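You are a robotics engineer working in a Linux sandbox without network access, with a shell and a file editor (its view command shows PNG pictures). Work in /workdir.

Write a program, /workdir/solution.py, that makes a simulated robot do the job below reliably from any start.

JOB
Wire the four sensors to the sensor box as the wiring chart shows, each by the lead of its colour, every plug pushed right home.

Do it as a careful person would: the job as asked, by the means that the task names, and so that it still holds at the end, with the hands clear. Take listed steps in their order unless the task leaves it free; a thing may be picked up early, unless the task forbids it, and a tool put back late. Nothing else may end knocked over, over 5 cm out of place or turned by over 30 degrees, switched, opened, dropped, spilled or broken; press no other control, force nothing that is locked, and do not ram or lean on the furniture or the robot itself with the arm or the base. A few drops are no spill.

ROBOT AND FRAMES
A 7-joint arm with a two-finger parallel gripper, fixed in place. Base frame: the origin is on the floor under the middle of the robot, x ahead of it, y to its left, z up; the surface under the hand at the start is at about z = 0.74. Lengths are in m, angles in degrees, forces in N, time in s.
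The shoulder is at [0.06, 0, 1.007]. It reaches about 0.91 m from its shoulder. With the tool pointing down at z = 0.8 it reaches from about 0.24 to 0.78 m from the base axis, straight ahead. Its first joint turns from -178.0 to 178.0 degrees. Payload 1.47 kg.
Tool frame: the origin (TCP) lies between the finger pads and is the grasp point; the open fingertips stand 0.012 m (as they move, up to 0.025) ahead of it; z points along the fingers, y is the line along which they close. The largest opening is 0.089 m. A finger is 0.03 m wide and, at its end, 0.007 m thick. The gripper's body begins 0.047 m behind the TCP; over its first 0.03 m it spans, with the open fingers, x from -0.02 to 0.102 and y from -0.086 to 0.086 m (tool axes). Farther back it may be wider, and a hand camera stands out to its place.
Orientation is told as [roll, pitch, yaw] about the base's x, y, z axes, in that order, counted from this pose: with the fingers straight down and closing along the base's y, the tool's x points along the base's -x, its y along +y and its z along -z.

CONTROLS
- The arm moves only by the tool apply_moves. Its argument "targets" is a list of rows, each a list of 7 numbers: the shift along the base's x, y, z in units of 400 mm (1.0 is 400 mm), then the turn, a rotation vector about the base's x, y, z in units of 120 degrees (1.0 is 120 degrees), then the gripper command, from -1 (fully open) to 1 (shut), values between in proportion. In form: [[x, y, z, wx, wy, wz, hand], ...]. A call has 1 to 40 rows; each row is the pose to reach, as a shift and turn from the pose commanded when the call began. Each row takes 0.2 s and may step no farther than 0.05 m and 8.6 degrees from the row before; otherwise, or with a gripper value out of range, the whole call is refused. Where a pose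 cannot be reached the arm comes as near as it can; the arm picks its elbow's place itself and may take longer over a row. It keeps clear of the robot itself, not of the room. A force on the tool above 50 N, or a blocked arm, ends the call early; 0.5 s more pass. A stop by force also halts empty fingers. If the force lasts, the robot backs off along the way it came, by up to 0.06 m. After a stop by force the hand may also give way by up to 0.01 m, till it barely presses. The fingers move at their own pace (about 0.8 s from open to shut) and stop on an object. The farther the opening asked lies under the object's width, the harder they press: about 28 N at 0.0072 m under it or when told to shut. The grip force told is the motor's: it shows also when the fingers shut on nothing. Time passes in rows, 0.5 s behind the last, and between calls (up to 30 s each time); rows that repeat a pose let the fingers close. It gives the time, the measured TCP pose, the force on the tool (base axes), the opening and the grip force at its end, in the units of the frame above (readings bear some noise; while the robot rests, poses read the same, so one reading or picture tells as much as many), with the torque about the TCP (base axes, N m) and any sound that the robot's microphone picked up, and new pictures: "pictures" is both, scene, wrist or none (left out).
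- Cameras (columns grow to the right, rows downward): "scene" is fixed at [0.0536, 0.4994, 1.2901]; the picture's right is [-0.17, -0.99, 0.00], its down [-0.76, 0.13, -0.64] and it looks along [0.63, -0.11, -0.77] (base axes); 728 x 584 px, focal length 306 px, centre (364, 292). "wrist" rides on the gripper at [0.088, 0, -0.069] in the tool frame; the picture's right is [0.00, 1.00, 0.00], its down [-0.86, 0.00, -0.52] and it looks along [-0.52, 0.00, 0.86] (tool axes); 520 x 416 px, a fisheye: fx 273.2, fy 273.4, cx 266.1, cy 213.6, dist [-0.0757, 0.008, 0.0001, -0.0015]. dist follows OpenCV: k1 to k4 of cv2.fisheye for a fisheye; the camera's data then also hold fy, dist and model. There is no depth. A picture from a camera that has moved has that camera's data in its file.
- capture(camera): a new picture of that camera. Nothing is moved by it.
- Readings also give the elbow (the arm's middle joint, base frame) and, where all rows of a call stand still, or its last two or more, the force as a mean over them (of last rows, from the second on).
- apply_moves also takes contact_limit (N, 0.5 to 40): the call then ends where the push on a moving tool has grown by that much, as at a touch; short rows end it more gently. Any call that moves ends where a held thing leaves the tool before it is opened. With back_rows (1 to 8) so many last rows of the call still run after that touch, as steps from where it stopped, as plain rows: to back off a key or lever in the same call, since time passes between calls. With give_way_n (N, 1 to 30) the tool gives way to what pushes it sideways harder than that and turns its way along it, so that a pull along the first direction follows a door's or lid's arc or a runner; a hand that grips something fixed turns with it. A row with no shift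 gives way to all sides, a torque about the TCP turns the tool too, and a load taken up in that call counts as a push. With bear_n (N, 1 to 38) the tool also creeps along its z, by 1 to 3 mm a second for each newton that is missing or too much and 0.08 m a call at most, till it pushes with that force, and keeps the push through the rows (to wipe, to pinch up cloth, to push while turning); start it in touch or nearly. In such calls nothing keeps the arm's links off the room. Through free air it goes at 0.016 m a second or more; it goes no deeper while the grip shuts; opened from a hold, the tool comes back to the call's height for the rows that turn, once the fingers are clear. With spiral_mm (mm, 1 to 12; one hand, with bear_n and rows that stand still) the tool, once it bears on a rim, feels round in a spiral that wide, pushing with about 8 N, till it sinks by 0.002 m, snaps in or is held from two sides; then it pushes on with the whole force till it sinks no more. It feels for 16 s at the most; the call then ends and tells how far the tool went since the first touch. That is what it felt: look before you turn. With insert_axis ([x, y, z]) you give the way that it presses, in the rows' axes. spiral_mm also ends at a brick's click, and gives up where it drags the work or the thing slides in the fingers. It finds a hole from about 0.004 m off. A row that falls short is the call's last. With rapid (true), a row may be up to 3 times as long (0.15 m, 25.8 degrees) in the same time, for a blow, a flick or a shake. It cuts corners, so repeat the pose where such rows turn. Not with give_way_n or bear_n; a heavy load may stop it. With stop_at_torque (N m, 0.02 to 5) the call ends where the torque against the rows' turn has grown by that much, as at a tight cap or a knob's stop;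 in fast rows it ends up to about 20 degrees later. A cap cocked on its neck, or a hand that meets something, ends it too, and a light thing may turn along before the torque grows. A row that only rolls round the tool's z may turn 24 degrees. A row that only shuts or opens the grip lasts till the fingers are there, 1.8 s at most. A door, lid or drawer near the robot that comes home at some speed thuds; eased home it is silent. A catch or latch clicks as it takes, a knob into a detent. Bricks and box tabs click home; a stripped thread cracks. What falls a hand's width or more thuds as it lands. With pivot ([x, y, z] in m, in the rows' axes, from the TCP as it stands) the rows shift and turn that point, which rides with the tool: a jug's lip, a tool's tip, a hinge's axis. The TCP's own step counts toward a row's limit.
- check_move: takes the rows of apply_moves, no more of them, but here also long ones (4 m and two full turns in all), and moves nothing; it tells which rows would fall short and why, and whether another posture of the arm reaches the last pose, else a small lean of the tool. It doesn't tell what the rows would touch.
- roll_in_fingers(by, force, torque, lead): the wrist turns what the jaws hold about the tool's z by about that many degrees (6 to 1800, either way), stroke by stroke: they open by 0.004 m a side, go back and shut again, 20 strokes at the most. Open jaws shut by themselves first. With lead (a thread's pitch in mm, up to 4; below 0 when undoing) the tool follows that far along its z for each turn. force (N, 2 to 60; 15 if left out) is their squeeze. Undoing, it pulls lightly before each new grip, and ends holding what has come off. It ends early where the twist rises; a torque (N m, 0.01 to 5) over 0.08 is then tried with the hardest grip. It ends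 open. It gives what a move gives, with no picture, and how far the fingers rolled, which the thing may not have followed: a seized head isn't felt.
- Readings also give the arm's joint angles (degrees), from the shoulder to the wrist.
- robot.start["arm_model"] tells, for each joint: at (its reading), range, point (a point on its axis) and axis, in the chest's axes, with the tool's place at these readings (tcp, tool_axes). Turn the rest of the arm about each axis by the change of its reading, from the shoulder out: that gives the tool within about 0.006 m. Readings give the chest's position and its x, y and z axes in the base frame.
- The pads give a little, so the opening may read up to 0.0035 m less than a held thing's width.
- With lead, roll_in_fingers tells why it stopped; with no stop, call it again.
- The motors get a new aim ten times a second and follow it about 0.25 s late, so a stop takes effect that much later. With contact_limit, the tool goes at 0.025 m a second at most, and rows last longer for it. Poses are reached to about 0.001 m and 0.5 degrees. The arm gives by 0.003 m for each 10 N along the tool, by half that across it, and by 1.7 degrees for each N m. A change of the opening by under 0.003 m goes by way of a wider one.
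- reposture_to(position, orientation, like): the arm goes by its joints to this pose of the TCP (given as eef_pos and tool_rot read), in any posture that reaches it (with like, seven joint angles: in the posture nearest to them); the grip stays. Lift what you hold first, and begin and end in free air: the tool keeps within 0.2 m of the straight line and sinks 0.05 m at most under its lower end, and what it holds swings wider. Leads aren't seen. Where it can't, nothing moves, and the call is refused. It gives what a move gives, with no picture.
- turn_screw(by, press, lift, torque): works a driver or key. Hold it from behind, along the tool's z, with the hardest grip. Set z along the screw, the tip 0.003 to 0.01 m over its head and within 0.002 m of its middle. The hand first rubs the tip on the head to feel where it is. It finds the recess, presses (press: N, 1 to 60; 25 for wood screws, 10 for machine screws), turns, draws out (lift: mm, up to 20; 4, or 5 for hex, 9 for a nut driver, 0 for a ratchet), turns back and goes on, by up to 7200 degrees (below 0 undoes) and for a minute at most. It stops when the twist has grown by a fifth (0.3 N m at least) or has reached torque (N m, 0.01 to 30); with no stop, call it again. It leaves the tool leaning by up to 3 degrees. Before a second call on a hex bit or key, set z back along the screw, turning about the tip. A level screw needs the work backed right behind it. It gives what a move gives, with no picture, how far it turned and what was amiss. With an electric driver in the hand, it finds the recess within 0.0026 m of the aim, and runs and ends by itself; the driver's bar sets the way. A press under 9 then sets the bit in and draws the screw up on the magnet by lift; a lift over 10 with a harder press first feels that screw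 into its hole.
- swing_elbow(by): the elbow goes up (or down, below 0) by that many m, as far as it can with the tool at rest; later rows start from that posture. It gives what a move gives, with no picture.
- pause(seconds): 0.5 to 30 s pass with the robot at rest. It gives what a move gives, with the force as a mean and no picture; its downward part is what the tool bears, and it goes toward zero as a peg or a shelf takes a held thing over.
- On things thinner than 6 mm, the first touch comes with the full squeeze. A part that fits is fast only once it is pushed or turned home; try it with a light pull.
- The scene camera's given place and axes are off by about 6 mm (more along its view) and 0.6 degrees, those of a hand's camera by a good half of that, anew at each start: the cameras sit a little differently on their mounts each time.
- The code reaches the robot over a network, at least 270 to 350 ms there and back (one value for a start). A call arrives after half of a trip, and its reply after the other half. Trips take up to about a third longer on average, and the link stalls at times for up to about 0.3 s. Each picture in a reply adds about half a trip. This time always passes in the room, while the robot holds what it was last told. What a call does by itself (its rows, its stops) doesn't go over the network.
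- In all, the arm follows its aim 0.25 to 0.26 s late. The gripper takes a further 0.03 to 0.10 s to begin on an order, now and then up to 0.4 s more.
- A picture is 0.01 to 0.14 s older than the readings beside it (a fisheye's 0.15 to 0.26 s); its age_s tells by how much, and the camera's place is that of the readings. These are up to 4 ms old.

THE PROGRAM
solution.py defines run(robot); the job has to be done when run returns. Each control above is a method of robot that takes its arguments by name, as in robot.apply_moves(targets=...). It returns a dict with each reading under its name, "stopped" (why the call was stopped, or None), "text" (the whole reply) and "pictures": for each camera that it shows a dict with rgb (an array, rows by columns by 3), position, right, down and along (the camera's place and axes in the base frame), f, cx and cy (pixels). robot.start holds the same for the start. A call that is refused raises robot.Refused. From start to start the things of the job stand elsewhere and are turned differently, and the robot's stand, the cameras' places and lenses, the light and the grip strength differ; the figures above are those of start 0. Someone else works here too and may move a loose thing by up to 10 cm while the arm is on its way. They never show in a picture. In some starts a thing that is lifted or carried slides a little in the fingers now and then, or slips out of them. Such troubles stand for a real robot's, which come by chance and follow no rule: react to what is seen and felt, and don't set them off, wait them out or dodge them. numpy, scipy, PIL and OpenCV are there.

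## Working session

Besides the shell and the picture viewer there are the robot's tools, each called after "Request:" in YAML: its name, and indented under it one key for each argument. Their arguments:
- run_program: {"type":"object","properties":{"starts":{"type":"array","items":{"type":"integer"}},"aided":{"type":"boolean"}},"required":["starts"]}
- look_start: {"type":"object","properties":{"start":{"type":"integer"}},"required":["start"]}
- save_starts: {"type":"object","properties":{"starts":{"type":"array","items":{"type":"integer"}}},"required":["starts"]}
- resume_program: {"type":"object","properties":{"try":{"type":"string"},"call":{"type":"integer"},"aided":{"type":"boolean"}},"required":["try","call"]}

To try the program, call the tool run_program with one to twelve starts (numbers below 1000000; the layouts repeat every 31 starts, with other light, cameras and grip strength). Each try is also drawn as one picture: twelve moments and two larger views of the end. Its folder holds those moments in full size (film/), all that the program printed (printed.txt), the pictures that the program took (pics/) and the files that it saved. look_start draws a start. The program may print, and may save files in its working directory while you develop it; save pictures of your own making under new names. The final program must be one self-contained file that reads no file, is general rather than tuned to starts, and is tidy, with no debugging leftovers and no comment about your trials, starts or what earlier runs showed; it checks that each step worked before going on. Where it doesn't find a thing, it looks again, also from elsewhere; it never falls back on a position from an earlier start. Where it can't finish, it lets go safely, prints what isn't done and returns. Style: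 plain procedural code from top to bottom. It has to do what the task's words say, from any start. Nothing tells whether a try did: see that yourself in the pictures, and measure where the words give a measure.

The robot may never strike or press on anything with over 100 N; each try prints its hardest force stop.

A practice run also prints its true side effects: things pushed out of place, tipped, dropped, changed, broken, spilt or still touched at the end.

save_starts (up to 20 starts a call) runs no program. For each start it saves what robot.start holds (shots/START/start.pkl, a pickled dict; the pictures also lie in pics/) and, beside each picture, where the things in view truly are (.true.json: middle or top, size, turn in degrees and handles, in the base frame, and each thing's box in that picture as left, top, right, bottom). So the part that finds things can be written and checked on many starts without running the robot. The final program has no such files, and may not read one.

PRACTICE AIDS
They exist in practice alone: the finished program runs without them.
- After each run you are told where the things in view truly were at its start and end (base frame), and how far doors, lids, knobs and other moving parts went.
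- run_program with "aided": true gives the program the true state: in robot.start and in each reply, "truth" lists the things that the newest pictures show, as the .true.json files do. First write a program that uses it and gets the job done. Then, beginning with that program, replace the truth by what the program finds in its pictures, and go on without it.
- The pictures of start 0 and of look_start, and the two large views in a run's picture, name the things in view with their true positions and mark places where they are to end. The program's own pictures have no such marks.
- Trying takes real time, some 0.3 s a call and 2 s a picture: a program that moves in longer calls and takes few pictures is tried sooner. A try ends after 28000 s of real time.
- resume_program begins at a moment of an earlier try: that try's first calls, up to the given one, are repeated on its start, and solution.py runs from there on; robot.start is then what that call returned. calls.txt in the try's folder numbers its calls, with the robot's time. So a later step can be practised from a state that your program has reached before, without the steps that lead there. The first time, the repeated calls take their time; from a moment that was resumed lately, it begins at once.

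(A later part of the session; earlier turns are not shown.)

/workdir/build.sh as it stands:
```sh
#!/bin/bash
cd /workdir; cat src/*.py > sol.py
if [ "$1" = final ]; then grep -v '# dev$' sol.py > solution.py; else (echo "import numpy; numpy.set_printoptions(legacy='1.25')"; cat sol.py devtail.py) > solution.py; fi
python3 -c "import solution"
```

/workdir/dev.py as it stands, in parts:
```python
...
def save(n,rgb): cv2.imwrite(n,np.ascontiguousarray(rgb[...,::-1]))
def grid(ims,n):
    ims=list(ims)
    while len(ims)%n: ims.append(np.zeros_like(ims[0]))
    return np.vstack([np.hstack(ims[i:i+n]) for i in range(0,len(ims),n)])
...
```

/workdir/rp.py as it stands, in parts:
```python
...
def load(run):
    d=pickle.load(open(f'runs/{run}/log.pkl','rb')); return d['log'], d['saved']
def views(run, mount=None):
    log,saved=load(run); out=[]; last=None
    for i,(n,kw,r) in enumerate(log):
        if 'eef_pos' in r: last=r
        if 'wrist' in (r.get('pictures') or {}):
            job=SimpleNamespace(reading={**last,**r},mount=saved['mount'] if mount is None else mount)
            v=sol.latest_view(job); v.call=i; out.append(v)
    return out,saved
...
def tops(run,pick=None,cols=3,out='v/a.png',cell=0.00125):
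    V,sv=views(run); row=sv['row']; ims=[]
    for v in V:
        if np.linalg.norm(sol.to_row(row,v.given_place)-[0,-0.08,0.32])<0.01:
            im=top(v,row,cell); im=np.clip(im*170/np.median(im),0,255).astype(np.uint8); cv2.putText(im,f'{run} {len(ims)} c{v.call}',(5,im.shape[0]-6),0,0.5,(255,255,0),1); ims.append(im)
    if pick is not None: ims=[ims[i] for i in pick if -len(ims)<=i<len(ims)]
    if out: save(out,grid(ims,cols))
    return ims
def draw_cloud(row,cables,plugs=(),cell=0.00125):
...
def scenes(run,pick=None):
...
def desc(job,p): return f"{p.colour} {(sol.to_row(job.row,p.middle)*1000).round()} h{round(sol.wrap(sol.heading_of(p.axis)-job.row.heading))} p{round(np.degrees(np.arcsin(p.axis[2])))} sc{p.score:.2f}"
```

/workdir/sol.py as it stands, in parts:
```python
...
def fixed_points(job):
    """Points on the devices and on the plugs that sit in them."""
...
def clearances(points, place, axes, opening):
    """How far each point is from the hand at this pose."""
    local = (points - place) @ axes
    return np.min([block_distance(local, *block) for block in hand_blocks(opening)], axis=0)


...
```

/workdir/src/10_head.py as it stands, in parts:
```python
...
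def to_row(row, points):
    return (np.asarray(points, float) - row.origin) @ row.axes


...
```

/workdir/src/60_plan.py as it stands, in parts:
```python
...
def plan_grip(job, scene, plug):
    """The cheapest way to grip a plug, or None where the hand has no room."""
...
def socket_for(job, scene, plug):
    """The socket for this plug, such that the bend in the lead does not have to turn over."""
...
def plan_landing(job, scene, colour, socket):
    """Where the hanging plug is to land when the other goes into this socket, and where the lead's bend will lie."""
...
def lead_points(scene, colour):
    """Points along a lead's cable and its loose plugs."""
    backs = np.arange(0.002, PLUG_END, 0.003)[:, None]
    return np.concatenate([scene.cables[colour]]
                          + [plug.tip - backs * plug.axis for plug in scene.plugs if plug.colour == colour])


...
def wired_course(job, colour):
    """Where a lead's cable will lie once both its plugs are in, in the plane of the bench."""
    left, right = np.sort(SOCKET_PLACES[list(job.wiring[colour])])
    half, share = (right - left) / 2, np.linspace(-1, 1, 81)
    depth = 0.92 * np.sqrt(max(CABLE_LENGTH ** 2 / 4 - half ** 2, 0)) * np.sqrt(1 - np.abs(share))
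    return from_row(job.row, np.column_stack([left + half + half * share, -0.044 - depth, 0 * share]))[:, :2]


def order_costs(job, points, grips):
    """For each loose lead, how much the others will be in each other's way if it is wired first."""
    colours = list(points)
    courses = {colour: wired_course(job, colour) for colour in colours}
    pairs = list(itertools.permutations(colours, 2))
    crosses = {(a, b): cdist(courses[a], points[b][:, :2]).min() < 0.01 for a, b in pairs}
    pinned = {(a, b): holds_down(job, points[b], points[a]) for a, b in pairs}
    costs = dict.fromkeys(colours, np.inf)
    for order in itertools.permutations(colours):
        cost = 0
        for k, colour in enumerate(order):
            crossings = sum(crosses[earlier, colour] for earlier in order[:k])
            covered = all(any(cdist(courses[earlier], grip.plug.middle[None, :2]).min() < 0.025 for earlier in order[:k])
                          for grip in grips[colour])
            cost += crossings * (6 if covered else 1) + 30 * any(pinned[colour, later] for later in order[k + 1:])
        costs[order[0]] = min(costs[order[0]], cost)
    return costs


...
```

```bash
cd /workdir && cat src/45_chart.py src/50_plugs.py rp.py devtail.py
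```

```text
# --------------------------------------------------------------- the chart

def chart_lines(view, row, points):
    """The two ends of each lead's line, as pixels of the straightened picture, from the top line down."""
    eye, ray = to_row(row, view.place), (points - view.place) @ row.axes
    behind_row = eye[2] + ray[..., 2] * (0.06 - eye[1]) / ray[..., 1] > 0.07
    pixels, lines = project(view, points), []
    for colour in LEADS:
        labels, count = ndimage.label((sample(view.shows[colour] * view.seen, pixels) > 0.5) & behind_row)
        if count == 0:
            return None
        widths = [box[1].stop - box[1].start for box in ndimage.find_objects(labels)]
        spots = np.argwhere(labels == np.argmax(widths) + 1)[:, ::-1].astype(float)
        middle = spots.mean(0)
        way = np.linalg.svd(spots - middle, full_matrices=False)[2][0]
        way *= np.sign(way[0])
        along = (spots - middle) @ way
        lines.append((colour, middle + np.percentile(along, [1, 99])[:, None] * way))
    return sorted(lines, key=lambda line: line[1][:, 1].mean())


def read_chart(view, front, row):
    """For each lead's colour the sensor's and the box's socket that the chart gives, or None."""
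    ahead = unit(row.axes[:, 1] - 0.65 * UP)
    right, down = row.axes[:, 0] / 350, np.cross(ahead, row.axes[:, 0]) / 350
    points = plane_points(view.place + ahead - 400 * right - 250 * down, right, down, 800, 500)
    lines = chart_lines(view, row, points)
    if lines is None:
        return None
    ends = np.concatenate([line for _, line in lines])
    upright = np.array([[x, 60.0 + 100 * k] for k in range(4) for x in (200.0, 500.0)])
    warp = cv2.findHomography(ends, upright)[0]
    if warp is None or np.abs(cv2.perspectiveTransform(ends[None], warp)[0] - upright).max() > 12:
        return None
    chart = cv2.warpPerspective(sample(view.relative, project(view, points)), warp, (720, 400))
    frames = np.array([np.median(chart[76 + 100 * k:81 + 100 * k, 50:180], axis=(0, 1)) for k in range(4)])
    unlike = np.linalg.norm(frames[:, None] - np.array(SENSOR_COLOURS) / BENCH_RGB, axis=-1)
    labels = [-face_picture(front, row, from_row(row, [SOCKET_PLACES[socket], 0, NUMBER_HEIGHT]), 0.006, 0.008,
                            0.00035)[0].mean(-1) for socket in BOX_SOCKETS]
    alike = np.array([[cv2.matchTemplate(chart[12 + 100 * k:76 + 100 * k, 628:682].mean(-1), label,
                                         cv2.TM_CCOEFF_NORMED).max() for label in labels] for k in range(4)])
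    sensors, numbers = linear_sum_assignment(unlike)[1], linear_sum_assignment(-alike)[1]
    if alike[range(4), numbers].min() < 0.6:
        return None
    return {colour: (SENSOR_SOCKETS[sensor], BOX_SOCKETS[number])
            for (colour, _), sensor, number in zip(lines, sensors, numbers)}


def find_wiring(job, front):
    """Read the chart, from further places if need be."""
    for place, turn, lean in (((0, -0.09, 0.36), 0, 64), ((0, -0.13, 0.36), 0, 68), ((-0.08, -0.08, 0.35), -10, 60),
                              ((0.08, -0.08, 0.35), 10, 60), ((0, -0.05, 0.33), 0, 62)):
        wiring = read_chart(look_at_row(job, place, turn, lean), front, job.row)
        if wiring is not None:
            return wiring
    raise GiveUp("the wiring chart could not be read")


# ------------------------------------------------------------ seeing plugs

def plug_shape(tip, axis, spare=0.0):
    """Points whose hull holds a plug."""
    side = unit(np.cross(axis, UP))
    angles = np.arange(8)[:, None] * np.pi / 4
    ring = (BODY_RADIUS + 0.001 + spare) * (np.cos(angles) * side + np.sin(angles) * np.cross(side, axis))
    return np.concatenate([tip + spare * axis + ring, tip - (PLUG_END + spare) * axis + ring])


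def seated_tip(job, socket):
    return job.sockets[socket] + SEATED_DEPTH * job.row.axes[:, 1]


def mark_free(job, view):
    """Note in the view which pixels can show a loose plug."""
    shapes = [from_row(job.row, block_corners(*block)) for block in DEVICE_BLOCKS]
    shapes += [plug_shape(seated_tip(job, socket), job.row.axes[:, 1]) for socket in job.plugged]
    view.free = view.seen & ~outline(view, shapes)
    return view


def plug_likeness(view, colour, middles, axes):
    """How well plugs with these body middles and axes match the picture, and whether they lie in sight."""
    sides = unit(np.cross(axes, UP))

    def probe(image, alongs, acrosses):
        spots = np.array([(a, b) for a in alongs for b in acrosses]) / 1000
        points = middles[:, None] + spots[:, :1] * axes[:, None] + spots[:, 1:] * sides[:, None]
        return sample(image, project(view, points)).mean(-1)

    shown = np.minimum(view.shows[colour] / 0.7, 1) * view.free
    dark = np.clip((0.62 - view.bright) / 0.3, 0, 1) * (view.strength < 0.25) * view.free
    flanks = np.minimum(probe(shown, (-8, 0, 8), (-14,)), probe(shown, (-8, 0, 8), (14,)))
    score = (0.7 * probe(shown, (-9, -4, 0, 4, 9), (-5, 0, 5)) + 0.3 * probe(dark, (26, 28, 30), (-1.5, 1.5))
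             - 0.4 * probe(shown, (17, 20), (-4, 0, 4)) - 0.5 * flanks)
    end_on = np.abs((unit(view.place - middles) * axes).sum(-1)) > 0.8
    return score, (probe(view.free, (-9, 0, 9, 28), (0,)) > 0.7) & ~end_on


def plug_guesses(job, view, colour):
    """Body middles and axes of what looks like a plug lying on the bench."""
    cell = 0.002
    grid = plane_points(from_row(job.row, [-0.36, 0.03, BODY_RADIUS]), cell * job.row.axes[:, 0],
                        -cell * job.row.axes[:, 1], 350, 180)
    thick = cv2.blur(np.minimum(sample(view.shows[colour] * view.free, project(view, grid)) / 0.7, 1), (5, 5))
    spots = grid[thick > max(0.65, np.sort(thick, axis=None)[-900])]
    if len(spots) == 0:
        return []
    ways = np.array([level(heading) for heading in range(0, 360, 10)])
    middles, axes = np.repeat(spots, len(ways), axis=0), np.tile(ways, (len(spots), 1))
    score, guesses = plug_likeness(view, colour, middles, axes)[0], []
    while score.max() > 0.42 and len(guesses) < 4:
        best = score.argmax()
        guesses.append((middles[best], axes[best]))
        score[np.linalg.norm(middles - middles[best], axis=1) < 0.012] = 0
    return guesses


def likeness_in_views(views, colour, middles, axes):
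    """The mean match over the views that have the plugs in sight."""
    scores, in_sight = zip(*(plug_likeness(view, colour, middles, axes) for view in views))
    return (np.sum(np.multiply(scores, in_sight), 0) + 0.1) / (np.sum(in_sight, 0) + 0.2)


def plug_outline(view, tip, axis):
    """Points on a plug's outline, the outward directions there, and which of them belong to the dark nose."""
    sight = view.place - tip
    side = unit(np.cross(axis, sight))
    top = np.cross(side, axis)
    rim = top if sight @ axis < 0 else -top
    edges = [(tip - back * axis + sign * BODY_RADIUS * side, sign * side, False)
             for back in np.linspace(COLLAR_END + 0.003, BODY_END - 0.003, 6) for sign in (-1, 1)]
    edges += [(tip - COLLAR_END * axis + BODY_RADIUS * (np.cos(a) * top + np.sin(a) * side), axis, False)
              for a in (-0.6, -0.3, 0, 0.3, 0.6)]
    edges += [(tip - back * axis + sign * NOSE_RADIUS * side, sign * side, True)
              for back in (0.002, 0.0035, 0.005, 0.0065) for sign in (-1, 1)]
    edges += [(tip + NOSE_RADIUS * (np.cos(a) * rim + np.sin(a) * side), axis, True) for a in (-0.4, 0, 0.4)]
    return tuple(np.array(part) for part in zip(*edges))


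def find_edges(view, colour, tip, axis, reach):
    """Pixels where the picture has the outline's edges, their normals, and which were found."""
    points, outward, of_nose = plug_outline(view, tip, axis)
    pixels = project(view, points)
    normals = project(view, points + 0.001 * outward) - pixels
    reach = max(reach * 1000 * np.linalg.norm(normals, axis=1).max(), 1.5)
    offsets, normals = np.arange(-reach - 1.25, reach + 1.3, 0.25), unit(normals + 1e-9)
    lines = pixels[:, None] + offsets[:, None] * normals[:, None]
    profile = np.where(of_nose[:, None], -sample(np.minimum(view.bright, 0.8), lines), sample(view.shows[colour], lines))
    fall = ndimage.gaussian_filter1d(profile[:, :-8] - profile[:, 8:], 1.5, axis=1, mode="nearest")
    peak, each = fall[:, 1:-1].argmax(1) + 1, np.arange(len(fall))
    before, at, after = fall[each, peak - 1], fall[each, peak], fall[each, peak + 1]
    between = np.clip(0.5 * (after - before) / np.maximum(2 * at - before - after, 1e-6), -1, 1)
    found = (at > 0.12) & (at >= np.maximum(before, after)) & (sample(view.free, lines).min(1) > 0.5)
    return pixels + (offsets[peak + 4] + 0.25 * between)[:, None] * normals, normals, found


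def fit_plug(views, colour, tip, axis, firmness=1):
    """The plug whose outline fits the views best; firmness holds it to the given height and slope."""
    first = np.array([*(tip - BODY_MIDDLE * axis), np.radians(heading_of(axis)), np.arcsin(axis[2])])

    def unpack(x):
        way = np.cos(x[4]) * level(np.degrees(x[3])) + np.sin(x[4]) * UP
        return x[:3] + BODY_MIDDLE * way, way

    def errors(x):
        misses = [(((project(view, plug_outline(view, *unpack(x))[0]) - pixels) * normals).sum(1))[found]
                  for view, (pixels, normals, found) in zip(views, edges)]
        return np.concatenate([*misses, (x - first) * [30, 30, 150 * firmness, 1, 4 * firmness]])

    x = first
    for reach in (0.004, 0.002, 0.0015):
        edges = [find_edges(view, colour, *unpack(x), reach) for view in views]
        x = least_squares(errors, x, loss="soft_l1", f_scale=0.4, x_scale=[0.001, 0.001, 0.001, 0.03, 0.03],
                          max_nfev=8).x
    tip, axis = unpack(x)
    score = likeness_in_views(views, colour, x[None, :3], axis[None])[0]
    visible = sum(sample(view.free, project(view, plug_outline(view, tip, axis)[0])).sum() for view in views)
    agreement = np.exp(-(errors(x)[:-5] / 0.9) ** 2).sum() / max(visible, 20)
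    return SimpleNamespace(colour=colour, tip=tip, axis=axis, middle=x[:3], score=(score + agreement) / 2)


def plug_distance(first, second):
    """How near the axes of two plugs' bodies come, seen from above."""
    along = np.linspace(-0.012, 0.012, 5)[:, None]
    return cdist((first.middle + along * first.axis)[:, :2], (second.middle + along * second.axis)[:, :2]).min()


def find_plugs(job, views, colour):
    """The loose plugs of a lead that the views show."""
    height, slide, turn, slope = (values.reshape(-1, 1) for values in np.meshgrid(
        np.arange(0, 0.04, 0.0025), (-0.003, 0, 0.003), (0, -15, 15, 165, 180, 195), (0, -0.25, 0.25, -0.55, 0.55, -0.95)))
    starts = []
    for view in views:
        for middle, axis in plug_guesses(job, view, colour):
            middles = middle + height * (view.place - middle) / (view.place - middle)[2] + slide * axis
            axes = unit(np.cos(np.radians(turn)) * axis + np.sin(np.radians(turn)) * np.cross(UP, axis) + slope * UP)
            scores = likeness_in_views(views, colour, middles, axes)
            for best in {np.argmax(scores - 0.1 * np.abs(axes[:, 2])), np.argmax(scores - np.abs(axes[:, 2]))}:
                starts.append((scores[best], middles[best], axes[best]))
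    fitted, plugs = [], []
    for score, middle, axis in sorted(starts, key=lambda start: -start[0]):
        if score > 0.42 and all(np.linalg.norm(middle - plug.middle) > 0.006 or axis @ plug.axis < 0.96
                                for plug in fitted):
            fitted.append(fit_plug(views, colour, middle + BODY_MIDDLE * axis, axis))
    for plug in sorted(fitted, key=lambda plug: -plug.score):
        over_bench = block_distance(to_row(job.row, plug.middle), (-0.34, -0.255, 0.001), (0.4, 0.05, 0.1)) < 0
        if plug.score > 0.5 and over_bench and all(plug_distance(plug, other) > 0.009 for other in plugs):
            plugs.append(plug)
    return plugs[:2 - list(job.plugged.values()).count(colour)]


def find_cable(job, views, colour, plugs):
    """Points in space at which the views agree that they show this lead, apart from its plugs."""
    heights, found = np.arange(0.002, 0.066, 0.002), [np.zeros((0, 3))]
    for view in views:
        pixels = np.argwhere(view.shows[colour] * view.free > 0.4)[:, ::-1]
        local = to_row(job.row, at_height(view, pixels, job.row.origin[2]))
        pixels = pixels[(np.abs(local[:, 0] + 0.03) < 0.38) & (np.abs(local[:, 1] + 0.17) < 0.21)]
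        if len(pixels) == 0:
            continue
        points = at_height(view, pixels[:, None], job.row.origin[2] + heights[:, None])
        support = sum(sample(np.where(other.free, np.minimum(other.shows[colour], 0.7), 0.25), project(other, points))
                      for other in views if other is not view) - 3 * heights
        found.append(points[np.arange(len(points)), support.argmax(1)][support.max(1) > 0.62])
    points = np.concatenate(found)
    _, first, counts = np.unique(np.round(points / 0.003), axis=0, return_index=True, return_counts=True)
    points = points[first[counts > 1]]
    for plug in plugs:
        if plug.colour == colour:
            back = np.clip((plug.tip - points) @ plug.axis, 0, BODY_END)
            points = points[np.linalg.norm((points - plug.tip + back[:, None] * plug.axis)[:, :2], axis=1) > 0.011]
    return points[(cdist(points, points) < 0.007).sum(1) > 2]


def is_seated(job, views, socket):
    """Whether the views show the lead's plug in this socket, with no gap."""
    colour, ahead = job.plugged[socket], job.row.axes[:, 1]
    views = [SimpleNamespace(**{**vars(view), "free": view.seen}) for view in views]
    plug = fit_plug(views, colour, seated_tip(job, socket), ahead, firmness=10)
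    offset = (plug.tip - seated_tip(job, socket)) @ job.row.axes
    job.seat[socket] = (round(offset[1] * 1000, 1), round(plug.score, 2))  # dev
    return plug.score > 0.35 and offset[1] > -0.0025


def look_over_bench(job):
    """Three pictures of the bench, with the loose plugs, the cables and the sockets whose plugs don't look home."""
    job.opening = WORK_OPENING
    go_by_joints(job, *camera_pose(from_row(job.row, (-0.13, -0.19, 0.30)), hand_axes(job.row.heading, 20)))
    views = [look_at_row(job, place, 0, lean)
             for place, lean in (((-0.13, -0.19, 0.30), 20), ((0.0, -0.08, 0.32), 8), ((0.13, -0.19, 0.30), 20))]
    doubtful = [socket for socket in job.plugged if not is_seated(job, views, socket)]
    views = [mark_free(job, view) for view in views]
    plugs = [plug for colour in LEADS for plug in find_plugs(job, views, colour)]
    return SimpleNamespace(views=views, plugs=plugs, doubtful=doubtful,
                           cables={colour: find_cable(job, views, colour, plugs) for colour in LEADS})
import pickle, numpy as np, cv2, importlib
from types import SimpleNamespace
import sol
from dev import save, grid
def load(run):
    d=pickle.load(open(f'runs/{run}/log.pkl','rb')); return d['log'], d['saved']
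def views(run, mount=None):
    log,saved=load(run); out=[]; last=None
    for i,(n,kw,r) in enumerate(log):
        if 'eef_pos' in r: last=r
        if 'wrist' in (r.get('pictures') or {}):
            job=SimpleNamespace(reading={**last,**r},mount=saved['mount'] if mount is None else mount)
            v=sol.latest_view(job); v.call=i; out.append(v)
    return out,saved
def top(view,row,cell=0.00125,z=0.005):
    g=sol.plane_points(sol.from_row(row,[-0.33,0.04,z]),cell*row.axes[:,0],-cell*row.axes[:,1],int(0.68/cell),int(0.35/cell))
    return sol.sample(view.rgb,sol.project(view,g))
def tops(run,pick=None,cols=3,out='v/a.png',cell=0.00125):
    V,sv=views(run); row=sv['row']; ims=[]
    for v in V:
        if np.linalg.norm(sol.to_row(row,v.given_place)-[0,-0.08,0.32])<0.01:
            im=top(v,row,cell); im=np.clip(im*170/np.median(im),0,255).astype(np.uint8); cv2.putText(im,f'{run} {len(ims)} c{v.call}',(5,im.shape[0]-6),0,0.5,(255,255,0),1); ims.append(im)
    if pick is not None: ims=[ims[i] for i in pick if -len(ims)<=i<len(ims)]
    if out: save(out,grid(ims,cols))
    return ims
def draw_cloud(row,cables,plugs=(),cell=0.00125):
    im=np.full((int(0.35/cell),int(0.68/cell),3),255,np.uint8); h=im.copy()
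    for c,P in cables.items():
        for p in sol.to_row(row,P):
            q=(int((p[0]+0.33)/cell),int((0.04-p[1])/cell))
            cv2.circle(im,q,1,sol.LEADS[c][0],-1)
            col=cv2.applyColorMap(np.uint8([[min(255,max(0,p[2]/0.05*255))]]),cv2.COLORMAP_JET)[0,0][::-1]
            cv2.circle(h,q,1,tuple(int(x) for x in col),-1)
    for pl in plugs:
        a,b=[(int((p[0]+0.33)/cell),int((0.04-p[1])/cell)) for p in sol.to_row(row,[pl.tip-0.054*pl.axis,pl.tip])]
        cv2.arrowedLine(im,a,b,(0,0,0),1)
    return im,h
WIRING={'green': (0, 4), 'yellow': (1, 2), 'purple': (6, 5), 'orange': (7, 3)}
OWNER={s:c for c,ss in WIRING.items() for s in ss}
def scenes(run,pick=None):
    V,sv=views(run); row=sv['row']; n=-1
    for i,v in enumerate(V):
        if np.linalg.norm(sol.to_row(row,v.given_place)-[0,-0.08,0.32])<0.01:
            n+=1
            if pick is not None and n not in pick: continue
            job=SimpleNamespace(row=row,bench_rgb=None,sockets=sv['sockets'],plugged=dict(OWNER),seat={},missed=[],wiring=WIRING,moves=dict.fromkeys(sol.LEADS,0),setbacks=dict.fromkeys(sol.LEADS,0))
            vs=[sol.colour_view(job,w) for w in V[i-1:i+2]]
            job.plugged={s:c for s,c in OWNER.items() if sol.is_seated(job,vs,s)}
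            vs=[sol.mark_free(job,w) for w in vs]
            plugs=[p for c in sol.LEADS for p in sol.find_plugs(job,vs,c)]
            yield n,job,SimpleNamespace(views=vs,plugs=plugs,cables={c:sol.find_cable(job,vs,c,plugs) for c in sol.LEADS})
def desc(job,p): return f"{p.colour} {(sol.to_row(job.row,p.middle)*1000).round()} h{round(sol.wrap(sol.heading_of(p.axis)-job.row.heading))} p{round(np.degrees(np.arcsin(p.axis[2])))} sc{p.score:.2f}"


# ---- development only
import pickle as _pickle, traceback as _tb, time as _time
_real_run = run
class _Rec:
    def __init__(s, robot):
        s._r = robot; s.start = robot.start; s.Refused = robot.Refused; s.log = [('start', {}, robot.start)]; s.saved = None
    def __getattr__(s, name):
        f = getattr(s._r, name)
        def g(**kw):
            r = f(**kw); s.log.append((name, kw, r)); return r
        return g
def run(robot):
    rec = _Rec(robot); t = _time.process_time()
    try:
        _real_run(rec)
    except Exception:
        print(_tb.format_exc())
    finally:
        _pickle.dump(dict(log=rec.log, saved=rec.saved), open('log.pkl', 'wb'))
        print('cpu', round(_time.process_time() - t))
```

```bash
cd /workdir && ls runs | tail -12 && grep -n "order_costs" -n src/*.py && cat runs/015_start5/calls.txt | sed -n 1,5p
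```

```text
014_start6
014_start7
014_start8
014_start9
015_start10
015_start11
015_start12
015_start13
015_start14
015_start15
015_start2
015_start5
src/60_plan.py:256:def order_costs(job, points, grips):
src/60_plan.py:281:    ranks = order_costs(job, {colour: points for colour, points in loose.items() if len(points)}, grips)
1 3.5 s reposture_to
2 5.7 s apply_moves
3 9.0 s apply_moves
4 12.1 s apply_moves
5 14.3 s apply_moves
```

```bash
cd /workdir && python3 -c "
from rp import *
tops('015_start5',list(range(0,16)),4,cell=0.0016)
"
```

```text
(no output)
```

View /workdir/v/a.png

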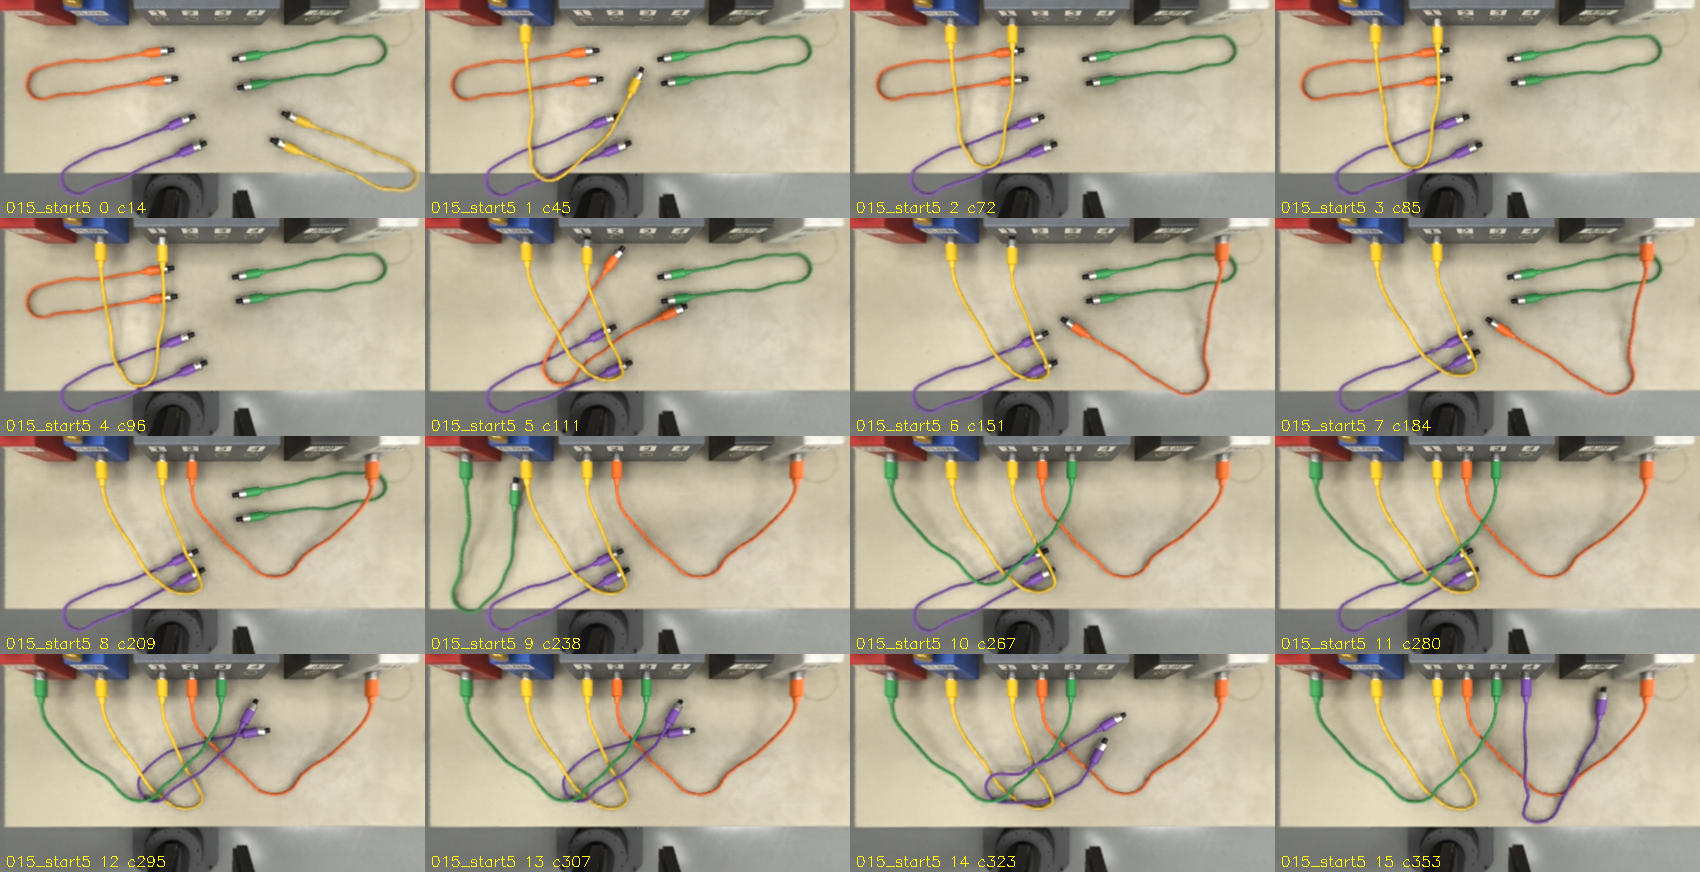

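```bash
cd /workdir && python3 - <<'E'
import re
p='src/60_plan.py'; s=open(p).read()
s=s.replace("""    costs = dict.fromkeys(colours, np.inf)
    for order in itertools.permutations(colours):
""","""    costs = dict.fromkeys(colours, np.inf)
    for order in filter(None, itertools.permutations(colours)):
""")
open(p,'w').write(s)
E
./build.sh; cat > t.py <<'E'
from rp import *
import sys
for run in ['015_start5','015_start10','015_start13','015_start14','015_start15','015_start2']:
  for n,job,scene in scenes(run,[0]):
    grips={c:list(filter(None,(sol.plan_grip(job,scene,p) for p in scene.plugs if p.colour==c))) for c in sol.LEADS}
    loose={c:sol.lead_points(scene,c) for c in grips}
    print(run, sol.order_costs(job,loose,grips))
    for c in grips:
        for g in grips[c]:
            s=sol.socket_for(job,scene,g.plug); l=sol.plan_landing(job,scene,c,s)
            print('  ',desc(job,g.plug),round(g.cost,1),s,round(l.score,3),[ (o,round(sol.cdist(sol.wired_course(job,o),g.plug.middle[None,:2]).min(),3)) for o in grips if o!=c])
E
python3 t.py
python3 -c "
from rp import *
ims=tops('015_start13',[0,2,3,4,7,8],out=None,cell=0.0016)+tops('015_start14',[0,2,7,8,9,10],out=None,cell=0.0016)+tops('015_start15',[0,2,4,5,6,7,9,10],out=None,cell=0.0016)
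save('v/a.png',grid(ims,4))
"
```

```text
015_start5 {'green': np.int64(9), 'yellow': np.int64(9), 'purple': np.int64(19), 'orange': np.int64(9)}
   green [ 82. -94.   8.] h100 p-1 sc0.86 0.0 0 0.022 [('yellow', np.float64(0.147)), ('purple', np.float64(0.015)), ('orange', np.float64(0.066))]
   yellow [ 151. -153.    7.] h66 p-2 sc0.90 0.0 2 0.007 [('green', np.float64(0.155)), ('purple', np.float64(0.016)), ('orange', np.float64(0.009))]
   yellow [ 133. -195.    7.] h67 p-1 sc0.90 0.0 1 0.034 [('green', np.float64(0.161)), ('purple', np.float64(0.011)), ('orange', np.float64(0.016))]
   purple [ -31. -199.    8.] h-67 p-3 sc0.86 0.0 6 0.036 [('green', np.float64(0.048)), ('yellow', np.float64(0.059)), ('orange', np.float64(0.087))]
   purple [ -49. -157.    8.] h-67 p-3 sc0.86 0.0 5 0.037 [('green', np.float64(0.004)), ('yellow', np.float64(0.03)), ('orange', np.float64(0.071))]
   orange [-84. -44.   7.] h-82 p-2 sc0.90 3.9 3 0.012 [('green', np.float64(0.104)), ('yellow', np.float64(0.021)), ('purple', np.float64(0.147))]
   orange [-78. -89.   7.] h-82 p-2 sc0.89 0.0 7 0.032 [('green', np.float64(0.068)), ('yellow', np.float64(0.013)), ('purple', np.float64(0.143))]
015_start10 {'green': np.int64(4), 'yellow': np.int64(9), 'purple': np.int64(49), 'orange': np.int64(4)}
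   green [ 52. -80.   7.] h80 p0 sc0.91 0.0 0 0.005 [('yellow', np.float64(0.116)), ('purple', np.float64(0.014)), ('orange', np.float64(0.055))]
   yellow [ 129. -169.    8.] h89 p0 sc0.92 0.0 2 0.037 [('green', np.float64(0.144)), ('purple', np.float64(0.002)), ('orange', np.float64(0.007))]
   yellow [ 129. -215.    8.] h89 p-1 sc0.91 0.0 1 0.031 [('green', np.float64(0.17)), ('purple', np.float64(0.015)), ('orange', np.float64(0.032))]
   purple [   0. -193.    9.] h-117 p-4 sc0.87 0.0 6 0.039 [('green', np.float64(0.062)), ('yellow', np.float64(0.087)), ('orange', np.float64(0.062))]
   purple [  21. -152.    8.] h-117 p-4 sc0.86 0.0 5 0.006 [('green', np.float64(0.047)), ('yellow', np.float64(0.096)), ('orange', np.float64(0.017))]
   orange [-133.  -86.    7.] h-111 p0 sc0.94 2.4 7 0.034 [('green', np.float64(0.072)), ('yellow', np.float64(0.015)), ('purple', np.float64(0.197))]
015_start13 {'green': np.int64(4), 'yellow': np.int64(4), 'purple': np.int64(14), 'orange': np.int64(9)}
   green [145. -90.   8.] h81 p-1 sc0.88 0.0 0 0.026 [('yellow', np.float64(0.21)), ('purple', np.float64(0.004)), ('orange', np.float64(0.06))]
   green [152. -45.   8.] h81 p0 sc0.88 4.9 4 0.035 [('yellow', np.float64(0.215)), ('purple', np.float64(0.003)), ('orange', np.float64(0.082))]
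   yellow [ 127. -151.    8.] h81 p-2 sc0.90 0.0 2 0.003 [('green', np.float64(0.134)), ('purple', np.float64(0.008)), ('orange', np.float64(0.023))]
   yellow [ 120. -197.    8.] h81 p-2 sc0.90 0.0 1 0.04 [('green', np.float64(0.152)), ('purple', np.float64(0.001)), ('orange', np.float64(0.012))]
   purple [  -1. -161.    8.] h-101 p-3 sc0.85 0.0 5 0.008 [('green', np.float64(0.038)), ('yellow', np.float64(0.077)), ('orange', np.float64(0.039))]
   purple [ -10. -206.    8.] h-102 p-3 sc0.83 0.0 6 0.04 [('green', np.float64(0.066)), ('yellow', np.float64(0.081)), ('orange', np.float64(0.079))]
   orange [-124. -113.    7.] h-91 p-1 sc0.91 1.2 7 0.036 [('green', np.float64(0.056)), ('yellow', np.float64(0.019)), ('purple', np.float64(0.192))]
   orange [-124.  -77.    7.] h-93 p-1 sc0.91 0.0 3 0.036 [('green', np.float64(0.085)), ('yellow', np.float64(0.026)), ('purple', np.float64(0.188))]
015_start14 {'green': np.int64(5), 'yellow': np.int64(40), 'purple': np.int64(19), 'orange': np.int64(5)}
   green [156. -36.   7.] h58 p3 sc0.88 2.4 4 0.013 [('yellow', np.float64(0.219)), ('purple', np.float64(0.01)), ('orange', np.float64(0.079))]
   green [140. -77.   7.] h91 p1 sc0.86 0.0 0 0.013 [('yellow', np.float64(0.204)), ('purple', np.float64(0.01)), ('orange', np.float64(0.074))]
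   yellow [ 115. -154.    7.] h99 p0 sc0.90 0.0 2 0.005 [('green', np.float64(0.124)), ('purple', np.float64(0.018)), ('orange', np.float64(0.028))]
   yellow [ 120. -191.    8.] h104 p-2 sc0.89 0.0 1 0.03 [('green', np.float64(0.148)), ('purple', np.float64(0.002)), ('orange', np.float64(0.007))]
   purple [  32. -103.    8.] h-64 p-4 sc0.81 0.0 6 0.04 [('green', np.float64(0.027)), ('yellow', np.float64(0.099)), ('orange', np.float64(0.026))]
   purple [ 13. -61.   8.] h-64 p-4 sc0.80 0.0 5 0.01 [('green', np.float64(0.008)), ('yellow', np.float64(0.078)), ('orange', np.float64(0.031))]
   orange [-134. -106.    8.] h-66 p-3 sc0.88 1.9 7 0.018 [('green', np.float64(0.056)), ('yellow', np.float64(0.011)), ('purple', np.float64(0.2))]
   orange [-152.  -64.    7.] h-66 p-3 sc0.87 0.0 3 0.022 [('green', np.float64(0.074)), ('yellow', np.float64(0.01)), ('purple', np.float64(0.216))]
015_start15 {'green': np.int64(9), 'yellow': np.int64(44), 'purple': np.int64(9), 'orange': np.int64(14)}
   green [ 87. -75.   8.] h104 p-1 sc0.86 0.0 0 0.021 [('yellow', np.float64(0.151)), ('purple', np.float64(0.023)), ('orange', np.float64(0.085))]
   yellow [ 132. -139.    8.] h119 p-2 sc0.91 0.0 2 0.005 [('green', np.float64(0.133)), ('purple', np.float64(0.006)), ('orange', np.float64(0.031))]
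   yellow [ 155. -179.    8.] h119 p-2 sc0.89 0.0 1 0.04 [('green', np.float64(0.171)), ('purple', np.float64(0.027)), ('orange', np.float64(0.015))]
   purple [ -87. -151.    8.] h-76 p-3 sc0.86 0.0 5 0.013 [('green', np.float64(0.024)), ('yellow', np.float64(0.009)), ('orange', np.float64(0.098))]
   purple [ -76. -195.    8.] h-76 p-3 sc0.85 0.0 6 0.04 [('green', np.float64(0.019)), ('yellow', np.float64(0.015)), ('orange', np.float64(0.116))]
   orange [-103.  -42.    7.] h-63 p-2 sc0.88 3.9 3 0.021 [('green', np.float64(0.119)), ('yellow', np.float64(0.04)), ('purple', np.float64(0.166))]
   orange [-83. -84.   7.] h-63 p-2 sc0.87 0.0 7 0.035 [('green', np.float64(0.075)), ('yellow', np.float64(0.018)), ('purple', np.float64(0.147))]
015_start2 {'green': np.int64(4), 'yellow': np.int64(8), 'purple': np.int64(3), 'orange': np.int64(3)}
   green [105. -58.   7.] h126 p-1 sc0.87 2.4 4 0.014 [('yellow', np.float64(0.169)), ('purple', np.float64(0.044)), ('orange', np.float64(0.109))]
   green [132. -94.   7.] h126 p0 sc0.85 0.0 0 0.01 [('yellow', np.float64(0.198)), ('purple', np.float64(0.014)), ('orange', np.float64(0.066))]
   yellow [  36. -162.    7.] h101 p-2 sc0.88 0.0 2 0.019 [('green', np.float64(0.065)), ('purple', np.float64(0.043)), ('orange', np.float64(0.015))]
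   yellow [  45. -207.    7.] h102 p-2 sc0.87 0.0 1 0.037 [('green', np.float64(0.103)), ('purple', np.float64(0.048)), ('orange', np.float64(0.046))]
   purple [ -79. -142.    8.] h-90 p-5 sc0.84 0.0 5 0.018 [('green', np.float64(0.027)), ('yellow', np.float64(0.004)), ('orange', np.float64(0.087))]
   purple [ -79. -188.    8.] h-90 p-6 sc0.83 0.0 6 0.033 [('green', np.float64(0.012)), ('yellow', np.float64(0.01)), ('orange', np.float64(0.114))]
   orange [-23. -86.   8.] h-95 p-3 sc0.86 0.0 7 0.031 [('green', np.float64(0.029)), ('yellow', np.float64(0.043)), ('purple', np.float64(0.088))]
```

View /workdir/v/a.png

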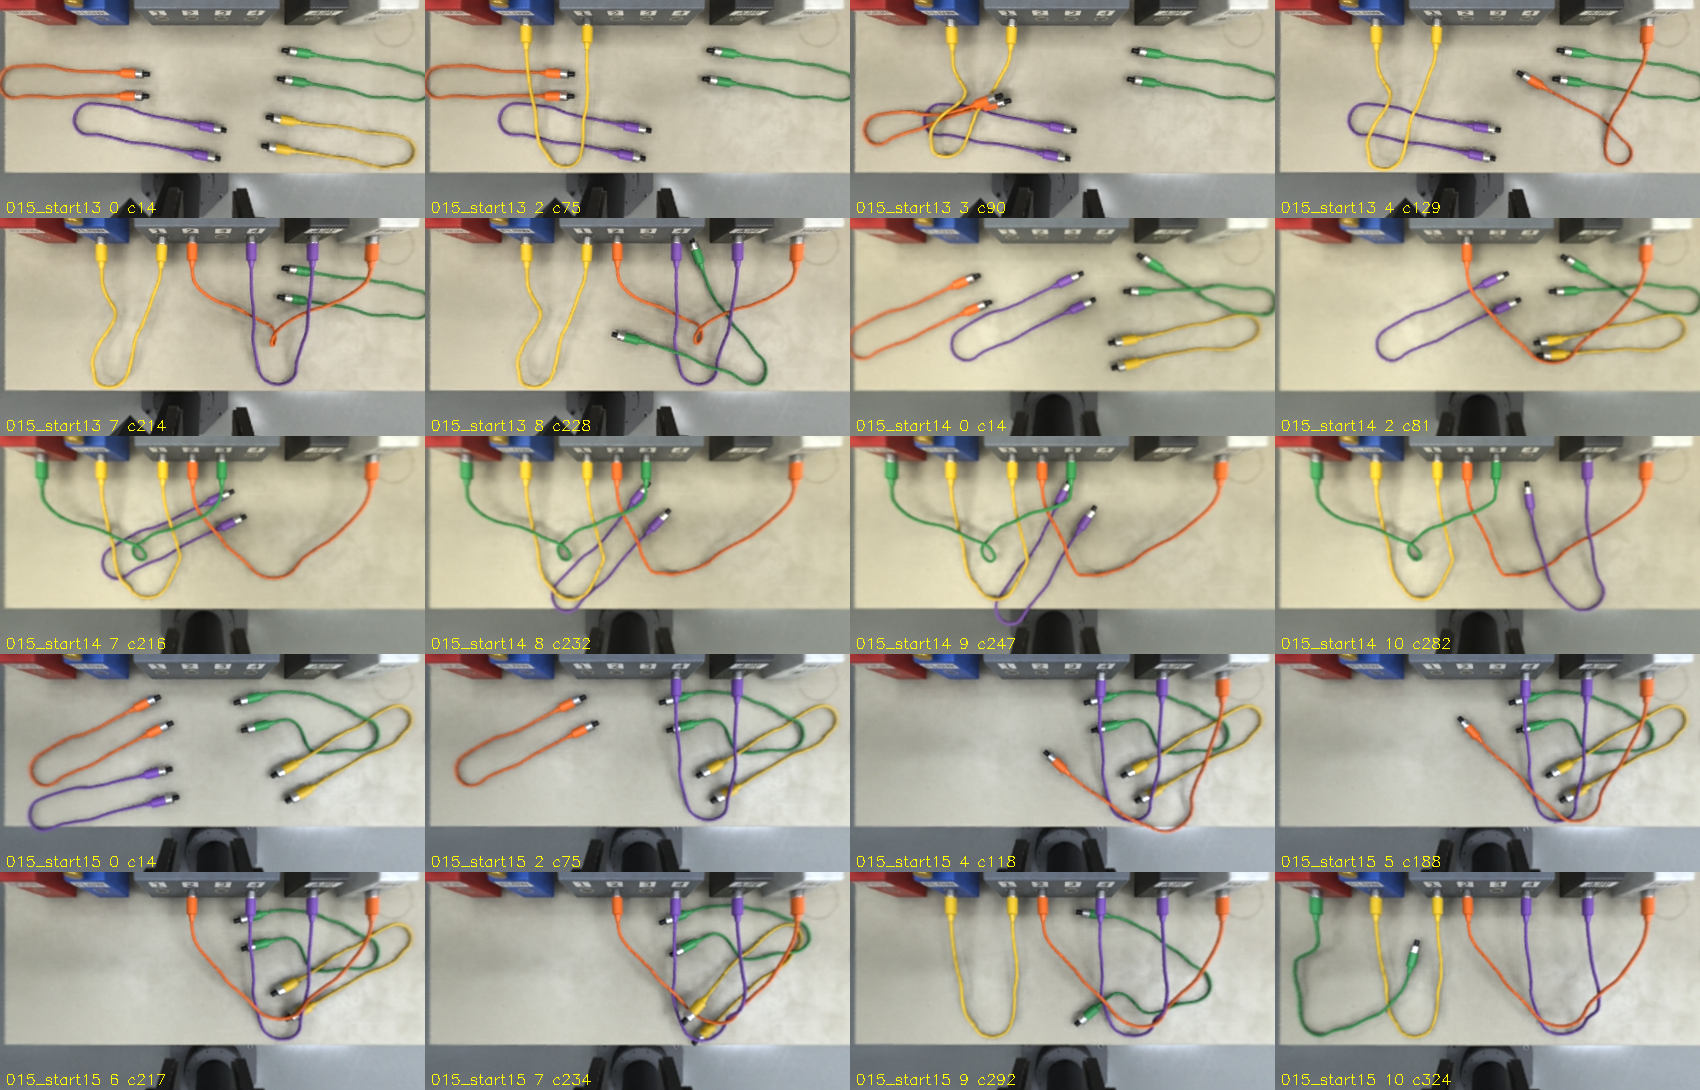

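```bash
cd /workdir && cat > t.py <<'E'
from rp import *
run='015_start15'
log,sv=load(run); row=sv['row']
for i in range(74,90):
    n,kw,r=log[i]
    if 'eef_pos' in r: print(i,n,(sol.to_row(row,r['eef_pos'])*1000).round(1),r['tool_rot'],(np.array(r['ft_force'])@row.axes).round(1),r['torque'],r['gripper_width'],(r.get('stopped') or '')[:30],list(r.get('pictures') or {}))
V,_=views(run)
v=[v for v in V if 76<v.call<84][0]
for n,job,scene in scenes(run,[2]):
    g=[sol.plan_grip(job,scene,p) for p in scene.plugs if p.colour=='green']
    for x in g:
        if x: 
            print(desc(job,x.plug),x.cost,x.lean,x.turn,x.roll)
            fx=sol.fixed_points(job); c=sol.clearances(fx,x.place,x.axes,x.opening); print('fixed',c.min(),sol.to_row(row,fx[c.argmin()]),(fx[c.argmin()]-x.place)@x.axes)
            P=scene.cables['purple']; c=sol.clearances(P,x.place,x.axes,x.opening); k=np.argsort(c)[:6]; print(c[k].round(4),(sol.to_row(row,P[k])*1000).round(),((P[k]-x.place)@x.axes*1000).round())
    a,b=draw_cloud(row,scene.cables,scene.plugs)
im=cv2.resize(v.rgb,None,fx=1.35,fy=1.35)
save('v/a.png',np.hstack([im[:560,:700],np.vstack([a,b])[:560]]))
E
python3 t.py
```

```text
74 apply_moves [-130.3 -249.3  205.5] [-0.3, 20.2, -134.8] [ 0.4 -1.3 -0.1] [0.0, 0.0, -0.02] 0.0256  ['wrist']
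75 apply_moves [  -0.4 -156.6  239.8] [0.2, 8.1, -134.9] [-0.8 -0.5 -0.4] [-0.01, 0.0, 0.0] 0.0256  ['wrist']
76 apply_moves [ 131.1 -250.6  203.6] [0.0, 20.0, -135.0] [ 0.3 -0.4  0.5] [0.01, -0.03, 0.02] 0.0256  ['wrist']
77 reposture_to [ 91.2 -73.  178.4] [0.1, 19.9, -30.6] [ 0.8 -0.4  0.8] [-0.08, 0.04, 0.04] 0.0256  []
78 apply_moves [ 93.4 -73.4  86.8] [-0.2, 20.0, -30.2] [-0.5  0.5 -0.2] [0.01, 0.01, -0.01] 0.0256  ['wrist']
79 apply_moves [ 90.  -72.   52.8] [0.1, 20.0, -30.5] [-1.1 -0.4  0.5] [0.0, -0.01, 0.02] 0.0256  []
80 apply_moves [ 90.3 -72.9  54.9] [0.0, 19.9, -30.5] [-0.  -0.3 -0.3] [-0.04, -0.01, 0.0] 0.0256  []
81 apply_moves [ 90.9 -73.5  53.9] [0.0, 19.9, -30.5] [ 0.8 -1.4 -1. ] [0.0, -0.01, -0.01] 0.0256  []
82 apply_moves [ 90.9 -73.7  43.6] [0.2, 20.0, -30.5] [-0.1  0.2  1.3] [0.1, 0.0, -0.04] 0.0261 stopped in row 5: the force on []
83 apply_moves [ 90.4 -74.9  43.8] [0.1, 20.0, -30.5] [ 0.7 -0.4  0.6] [0.05, -0.01, 0.0] 0.0258  []
84 apply_moves [ 95.3 -73.5  55.5] [0.1, 19.9, -30.5] [ 0.1 -0.   0.1] [-0.03, -0.03, 0.01] 0.0258  []
85 apply_moves [ 96.8 -74.2 181. ] [0.1, 20.3, -30.0] [-0.1  0.1 -1.1] [0.01, -0.02, 0.01] 0.0258  []
86 reposture_to [-130.3 -249.   204.6] [0.0, 19.9, -135.1] [0.2 0.4 0.4] [-0.03, -0.01, -0.02] 0.0258  []
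87 apply_moves [-129.5 -250.   205.7] [0.0, 19.9, -135.1] [ 0.2 -0.2  0. ] [0.0, 0.02, 0.02] 0.0258  ['wrist']
88 apply_moves [  -0.  -155.   239.2] [-0.3, 8.2, -134.7] [-0.1 -0.4  0.4] [0.0, -0.03, 0.0] 0.0258  ['wrist']
89 apply_moves [ 129.9 -250.2  205.5] [0.3, 20.0, -134.9] [-0.4 -0.8 -0.5] [0.01, -0.02, 0.01] 0.0258  ['wrist']
green [ 88. -74.   7.] h105 p-1 sc0.71 0.0 20 0 0
fixed 0.007972554084243154 [ 0.06829451 -0.03390568  0.045381  ] [ 0.01742575  0.04378534 -0.01158876]
[0.0069 0.007  0.0072 0.0076 0.0078 0.0078] [[ 66. -54.  38.]
 [ 65. -57.  34.]
 [ 64. -54.  34.]
 [ 71. -91.  28.]
 [ 65. -58.  36.]
 [ 70. -90.  26.]] [[ 22.  25.  -2.]
 [ 22.  23.   2.]
 [ 22.  25.   2.]
 [ 23. -12.   9.]
 [ 23.  21.   0.]
 [ 23. -11.  11.]]
```

View /workdir/v/a.png

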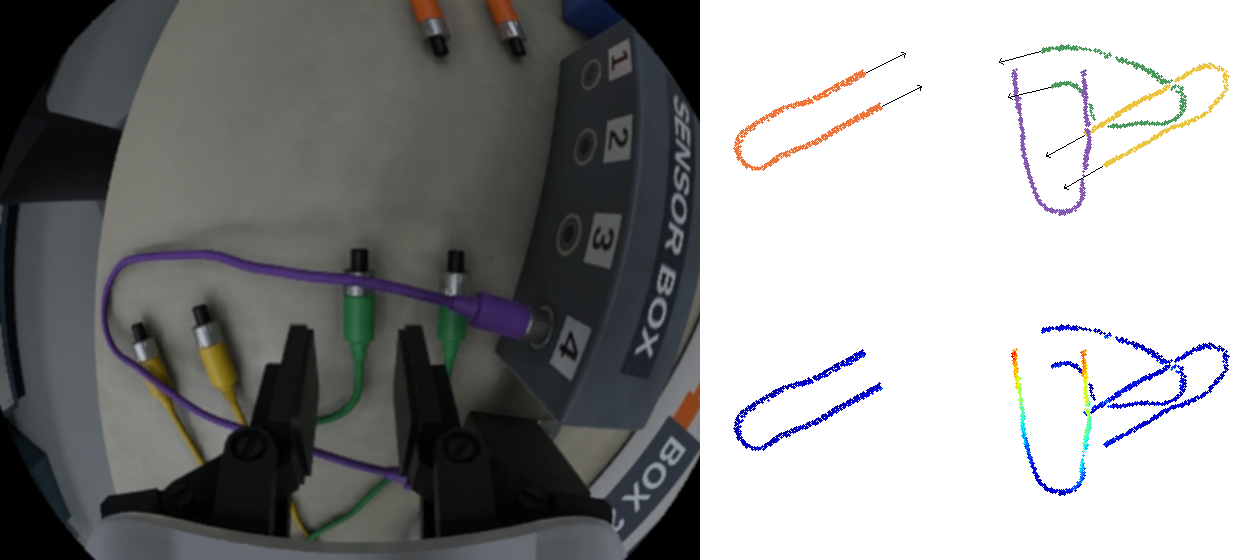

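```bash
cd /workdir && cat > t.py <<'E'
from rp import *
run='015_start15'
log,sv=load(run); row=sv['row']
V,_=views(run)
vs=[v for v in V if 119<v.call<150]
print([v.call for v in vs])
for i in range(119,134):
    n,kw,r=log[i]
    if 'eef_pos' in r: print(i,n,(sol.to_row(row,r['eef_pos'])*1000).round(1),r['tool_rot'],(np.array(r['ft_force'])@row.axes).round(1),r['gripper_width'],(r.get('stopped') or '')[:30],list(r.get('pictures') or {}),r.get('heard'))
save('v/a.png',grid([cv2.resize(v.rgb[120:400,120:420],None,fx=1.5,fy=1.5) for v in vs[:5]],3))
E
python3 t.py
```

```text
[121, 125, 127, 128, 129]
119 apply_moves [ 130.2 -250.4  206. ] [0.0, 19.8, -135.2] [-0.1 -0.1  0.2] 0.0256  ['wrist'] None
120 reposture_to [   7.3 -139.8  178.7] [0.0, 19.9, -88.4] [ 0.8 -0.2 -0.5] 0.0256  [] None
121 apply_moves [   5.9 -142.8   88.1] [0.0, 20.0, -88.5] [ 0.9  0.2 -0.1] 0.0256  ['wrist'] None
122 apply_moves [   5.9 -139.    53.9] [0.1, 20.0, -88.0] [-0.5  0.2  0.2] 0.0256  [] None
123 apply_moves [   8.4 -139.8   52.8] [0.1, 20.0, -88.0] [-0.1 -0.2 -0.2] 0.0256  [] None
124 apply_moves [  11.1 -137.4   28.2] [0.1, 20.0, -88.4] [-0.9 -0.1  0.8] 0.0263  [] None
125 apply_moves [  11.2 -137.4   28.4] [0.1, 20.0, -88.4] [1.2 0.5 0.4] 0.0147  ['wrist'] None
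126 apply_moves [-15.6 -88.1 102.7] [0.0, 20.3, -135.2] [ 1.1 -0.8 -0.7] 0.0147  [] None
127 apply_moves [-17.  -88.1 101.5] [-0.2, 19.8, -135.0] [ 0.4  0.1 -0.9] 0.0147  ['wrist'] None
128 apply_moves [   1.3 -101.4  109.3] [-0.2, 19.8, -135.0] [-0.2 -0.2 -0.1] 0.0147  ['wrist'] None
129 apply_moves [ -35.  -118.9  110.8] [0.2, 20.0, -134.9] [-0.2 -0.4 -0.4] 0.0147  ['wrist'] None
130 apply_moves [-17.3 -45.1  61.2] [0.0, 20.3, -135.0] [-0.6  0.1 -0.8] 0.0147  [] None
131 apply_moves [-17.5 -42.1  61.1] [0.3, 19.9, -134.8] [-0.6  0.6 -0.4] 0.0147  [] None
132 apply_moves [-17.1 -40.8  61.3] [0.3, 19.9, -134.9] [-0.1  0.3 -0.1] 0.0147  [] None
133 apply_moves [-17.7 -39.8  61.1] [0.3, 19.9, -134.8] [-0.2  0.2  0.8] 0.0147  [] None
```

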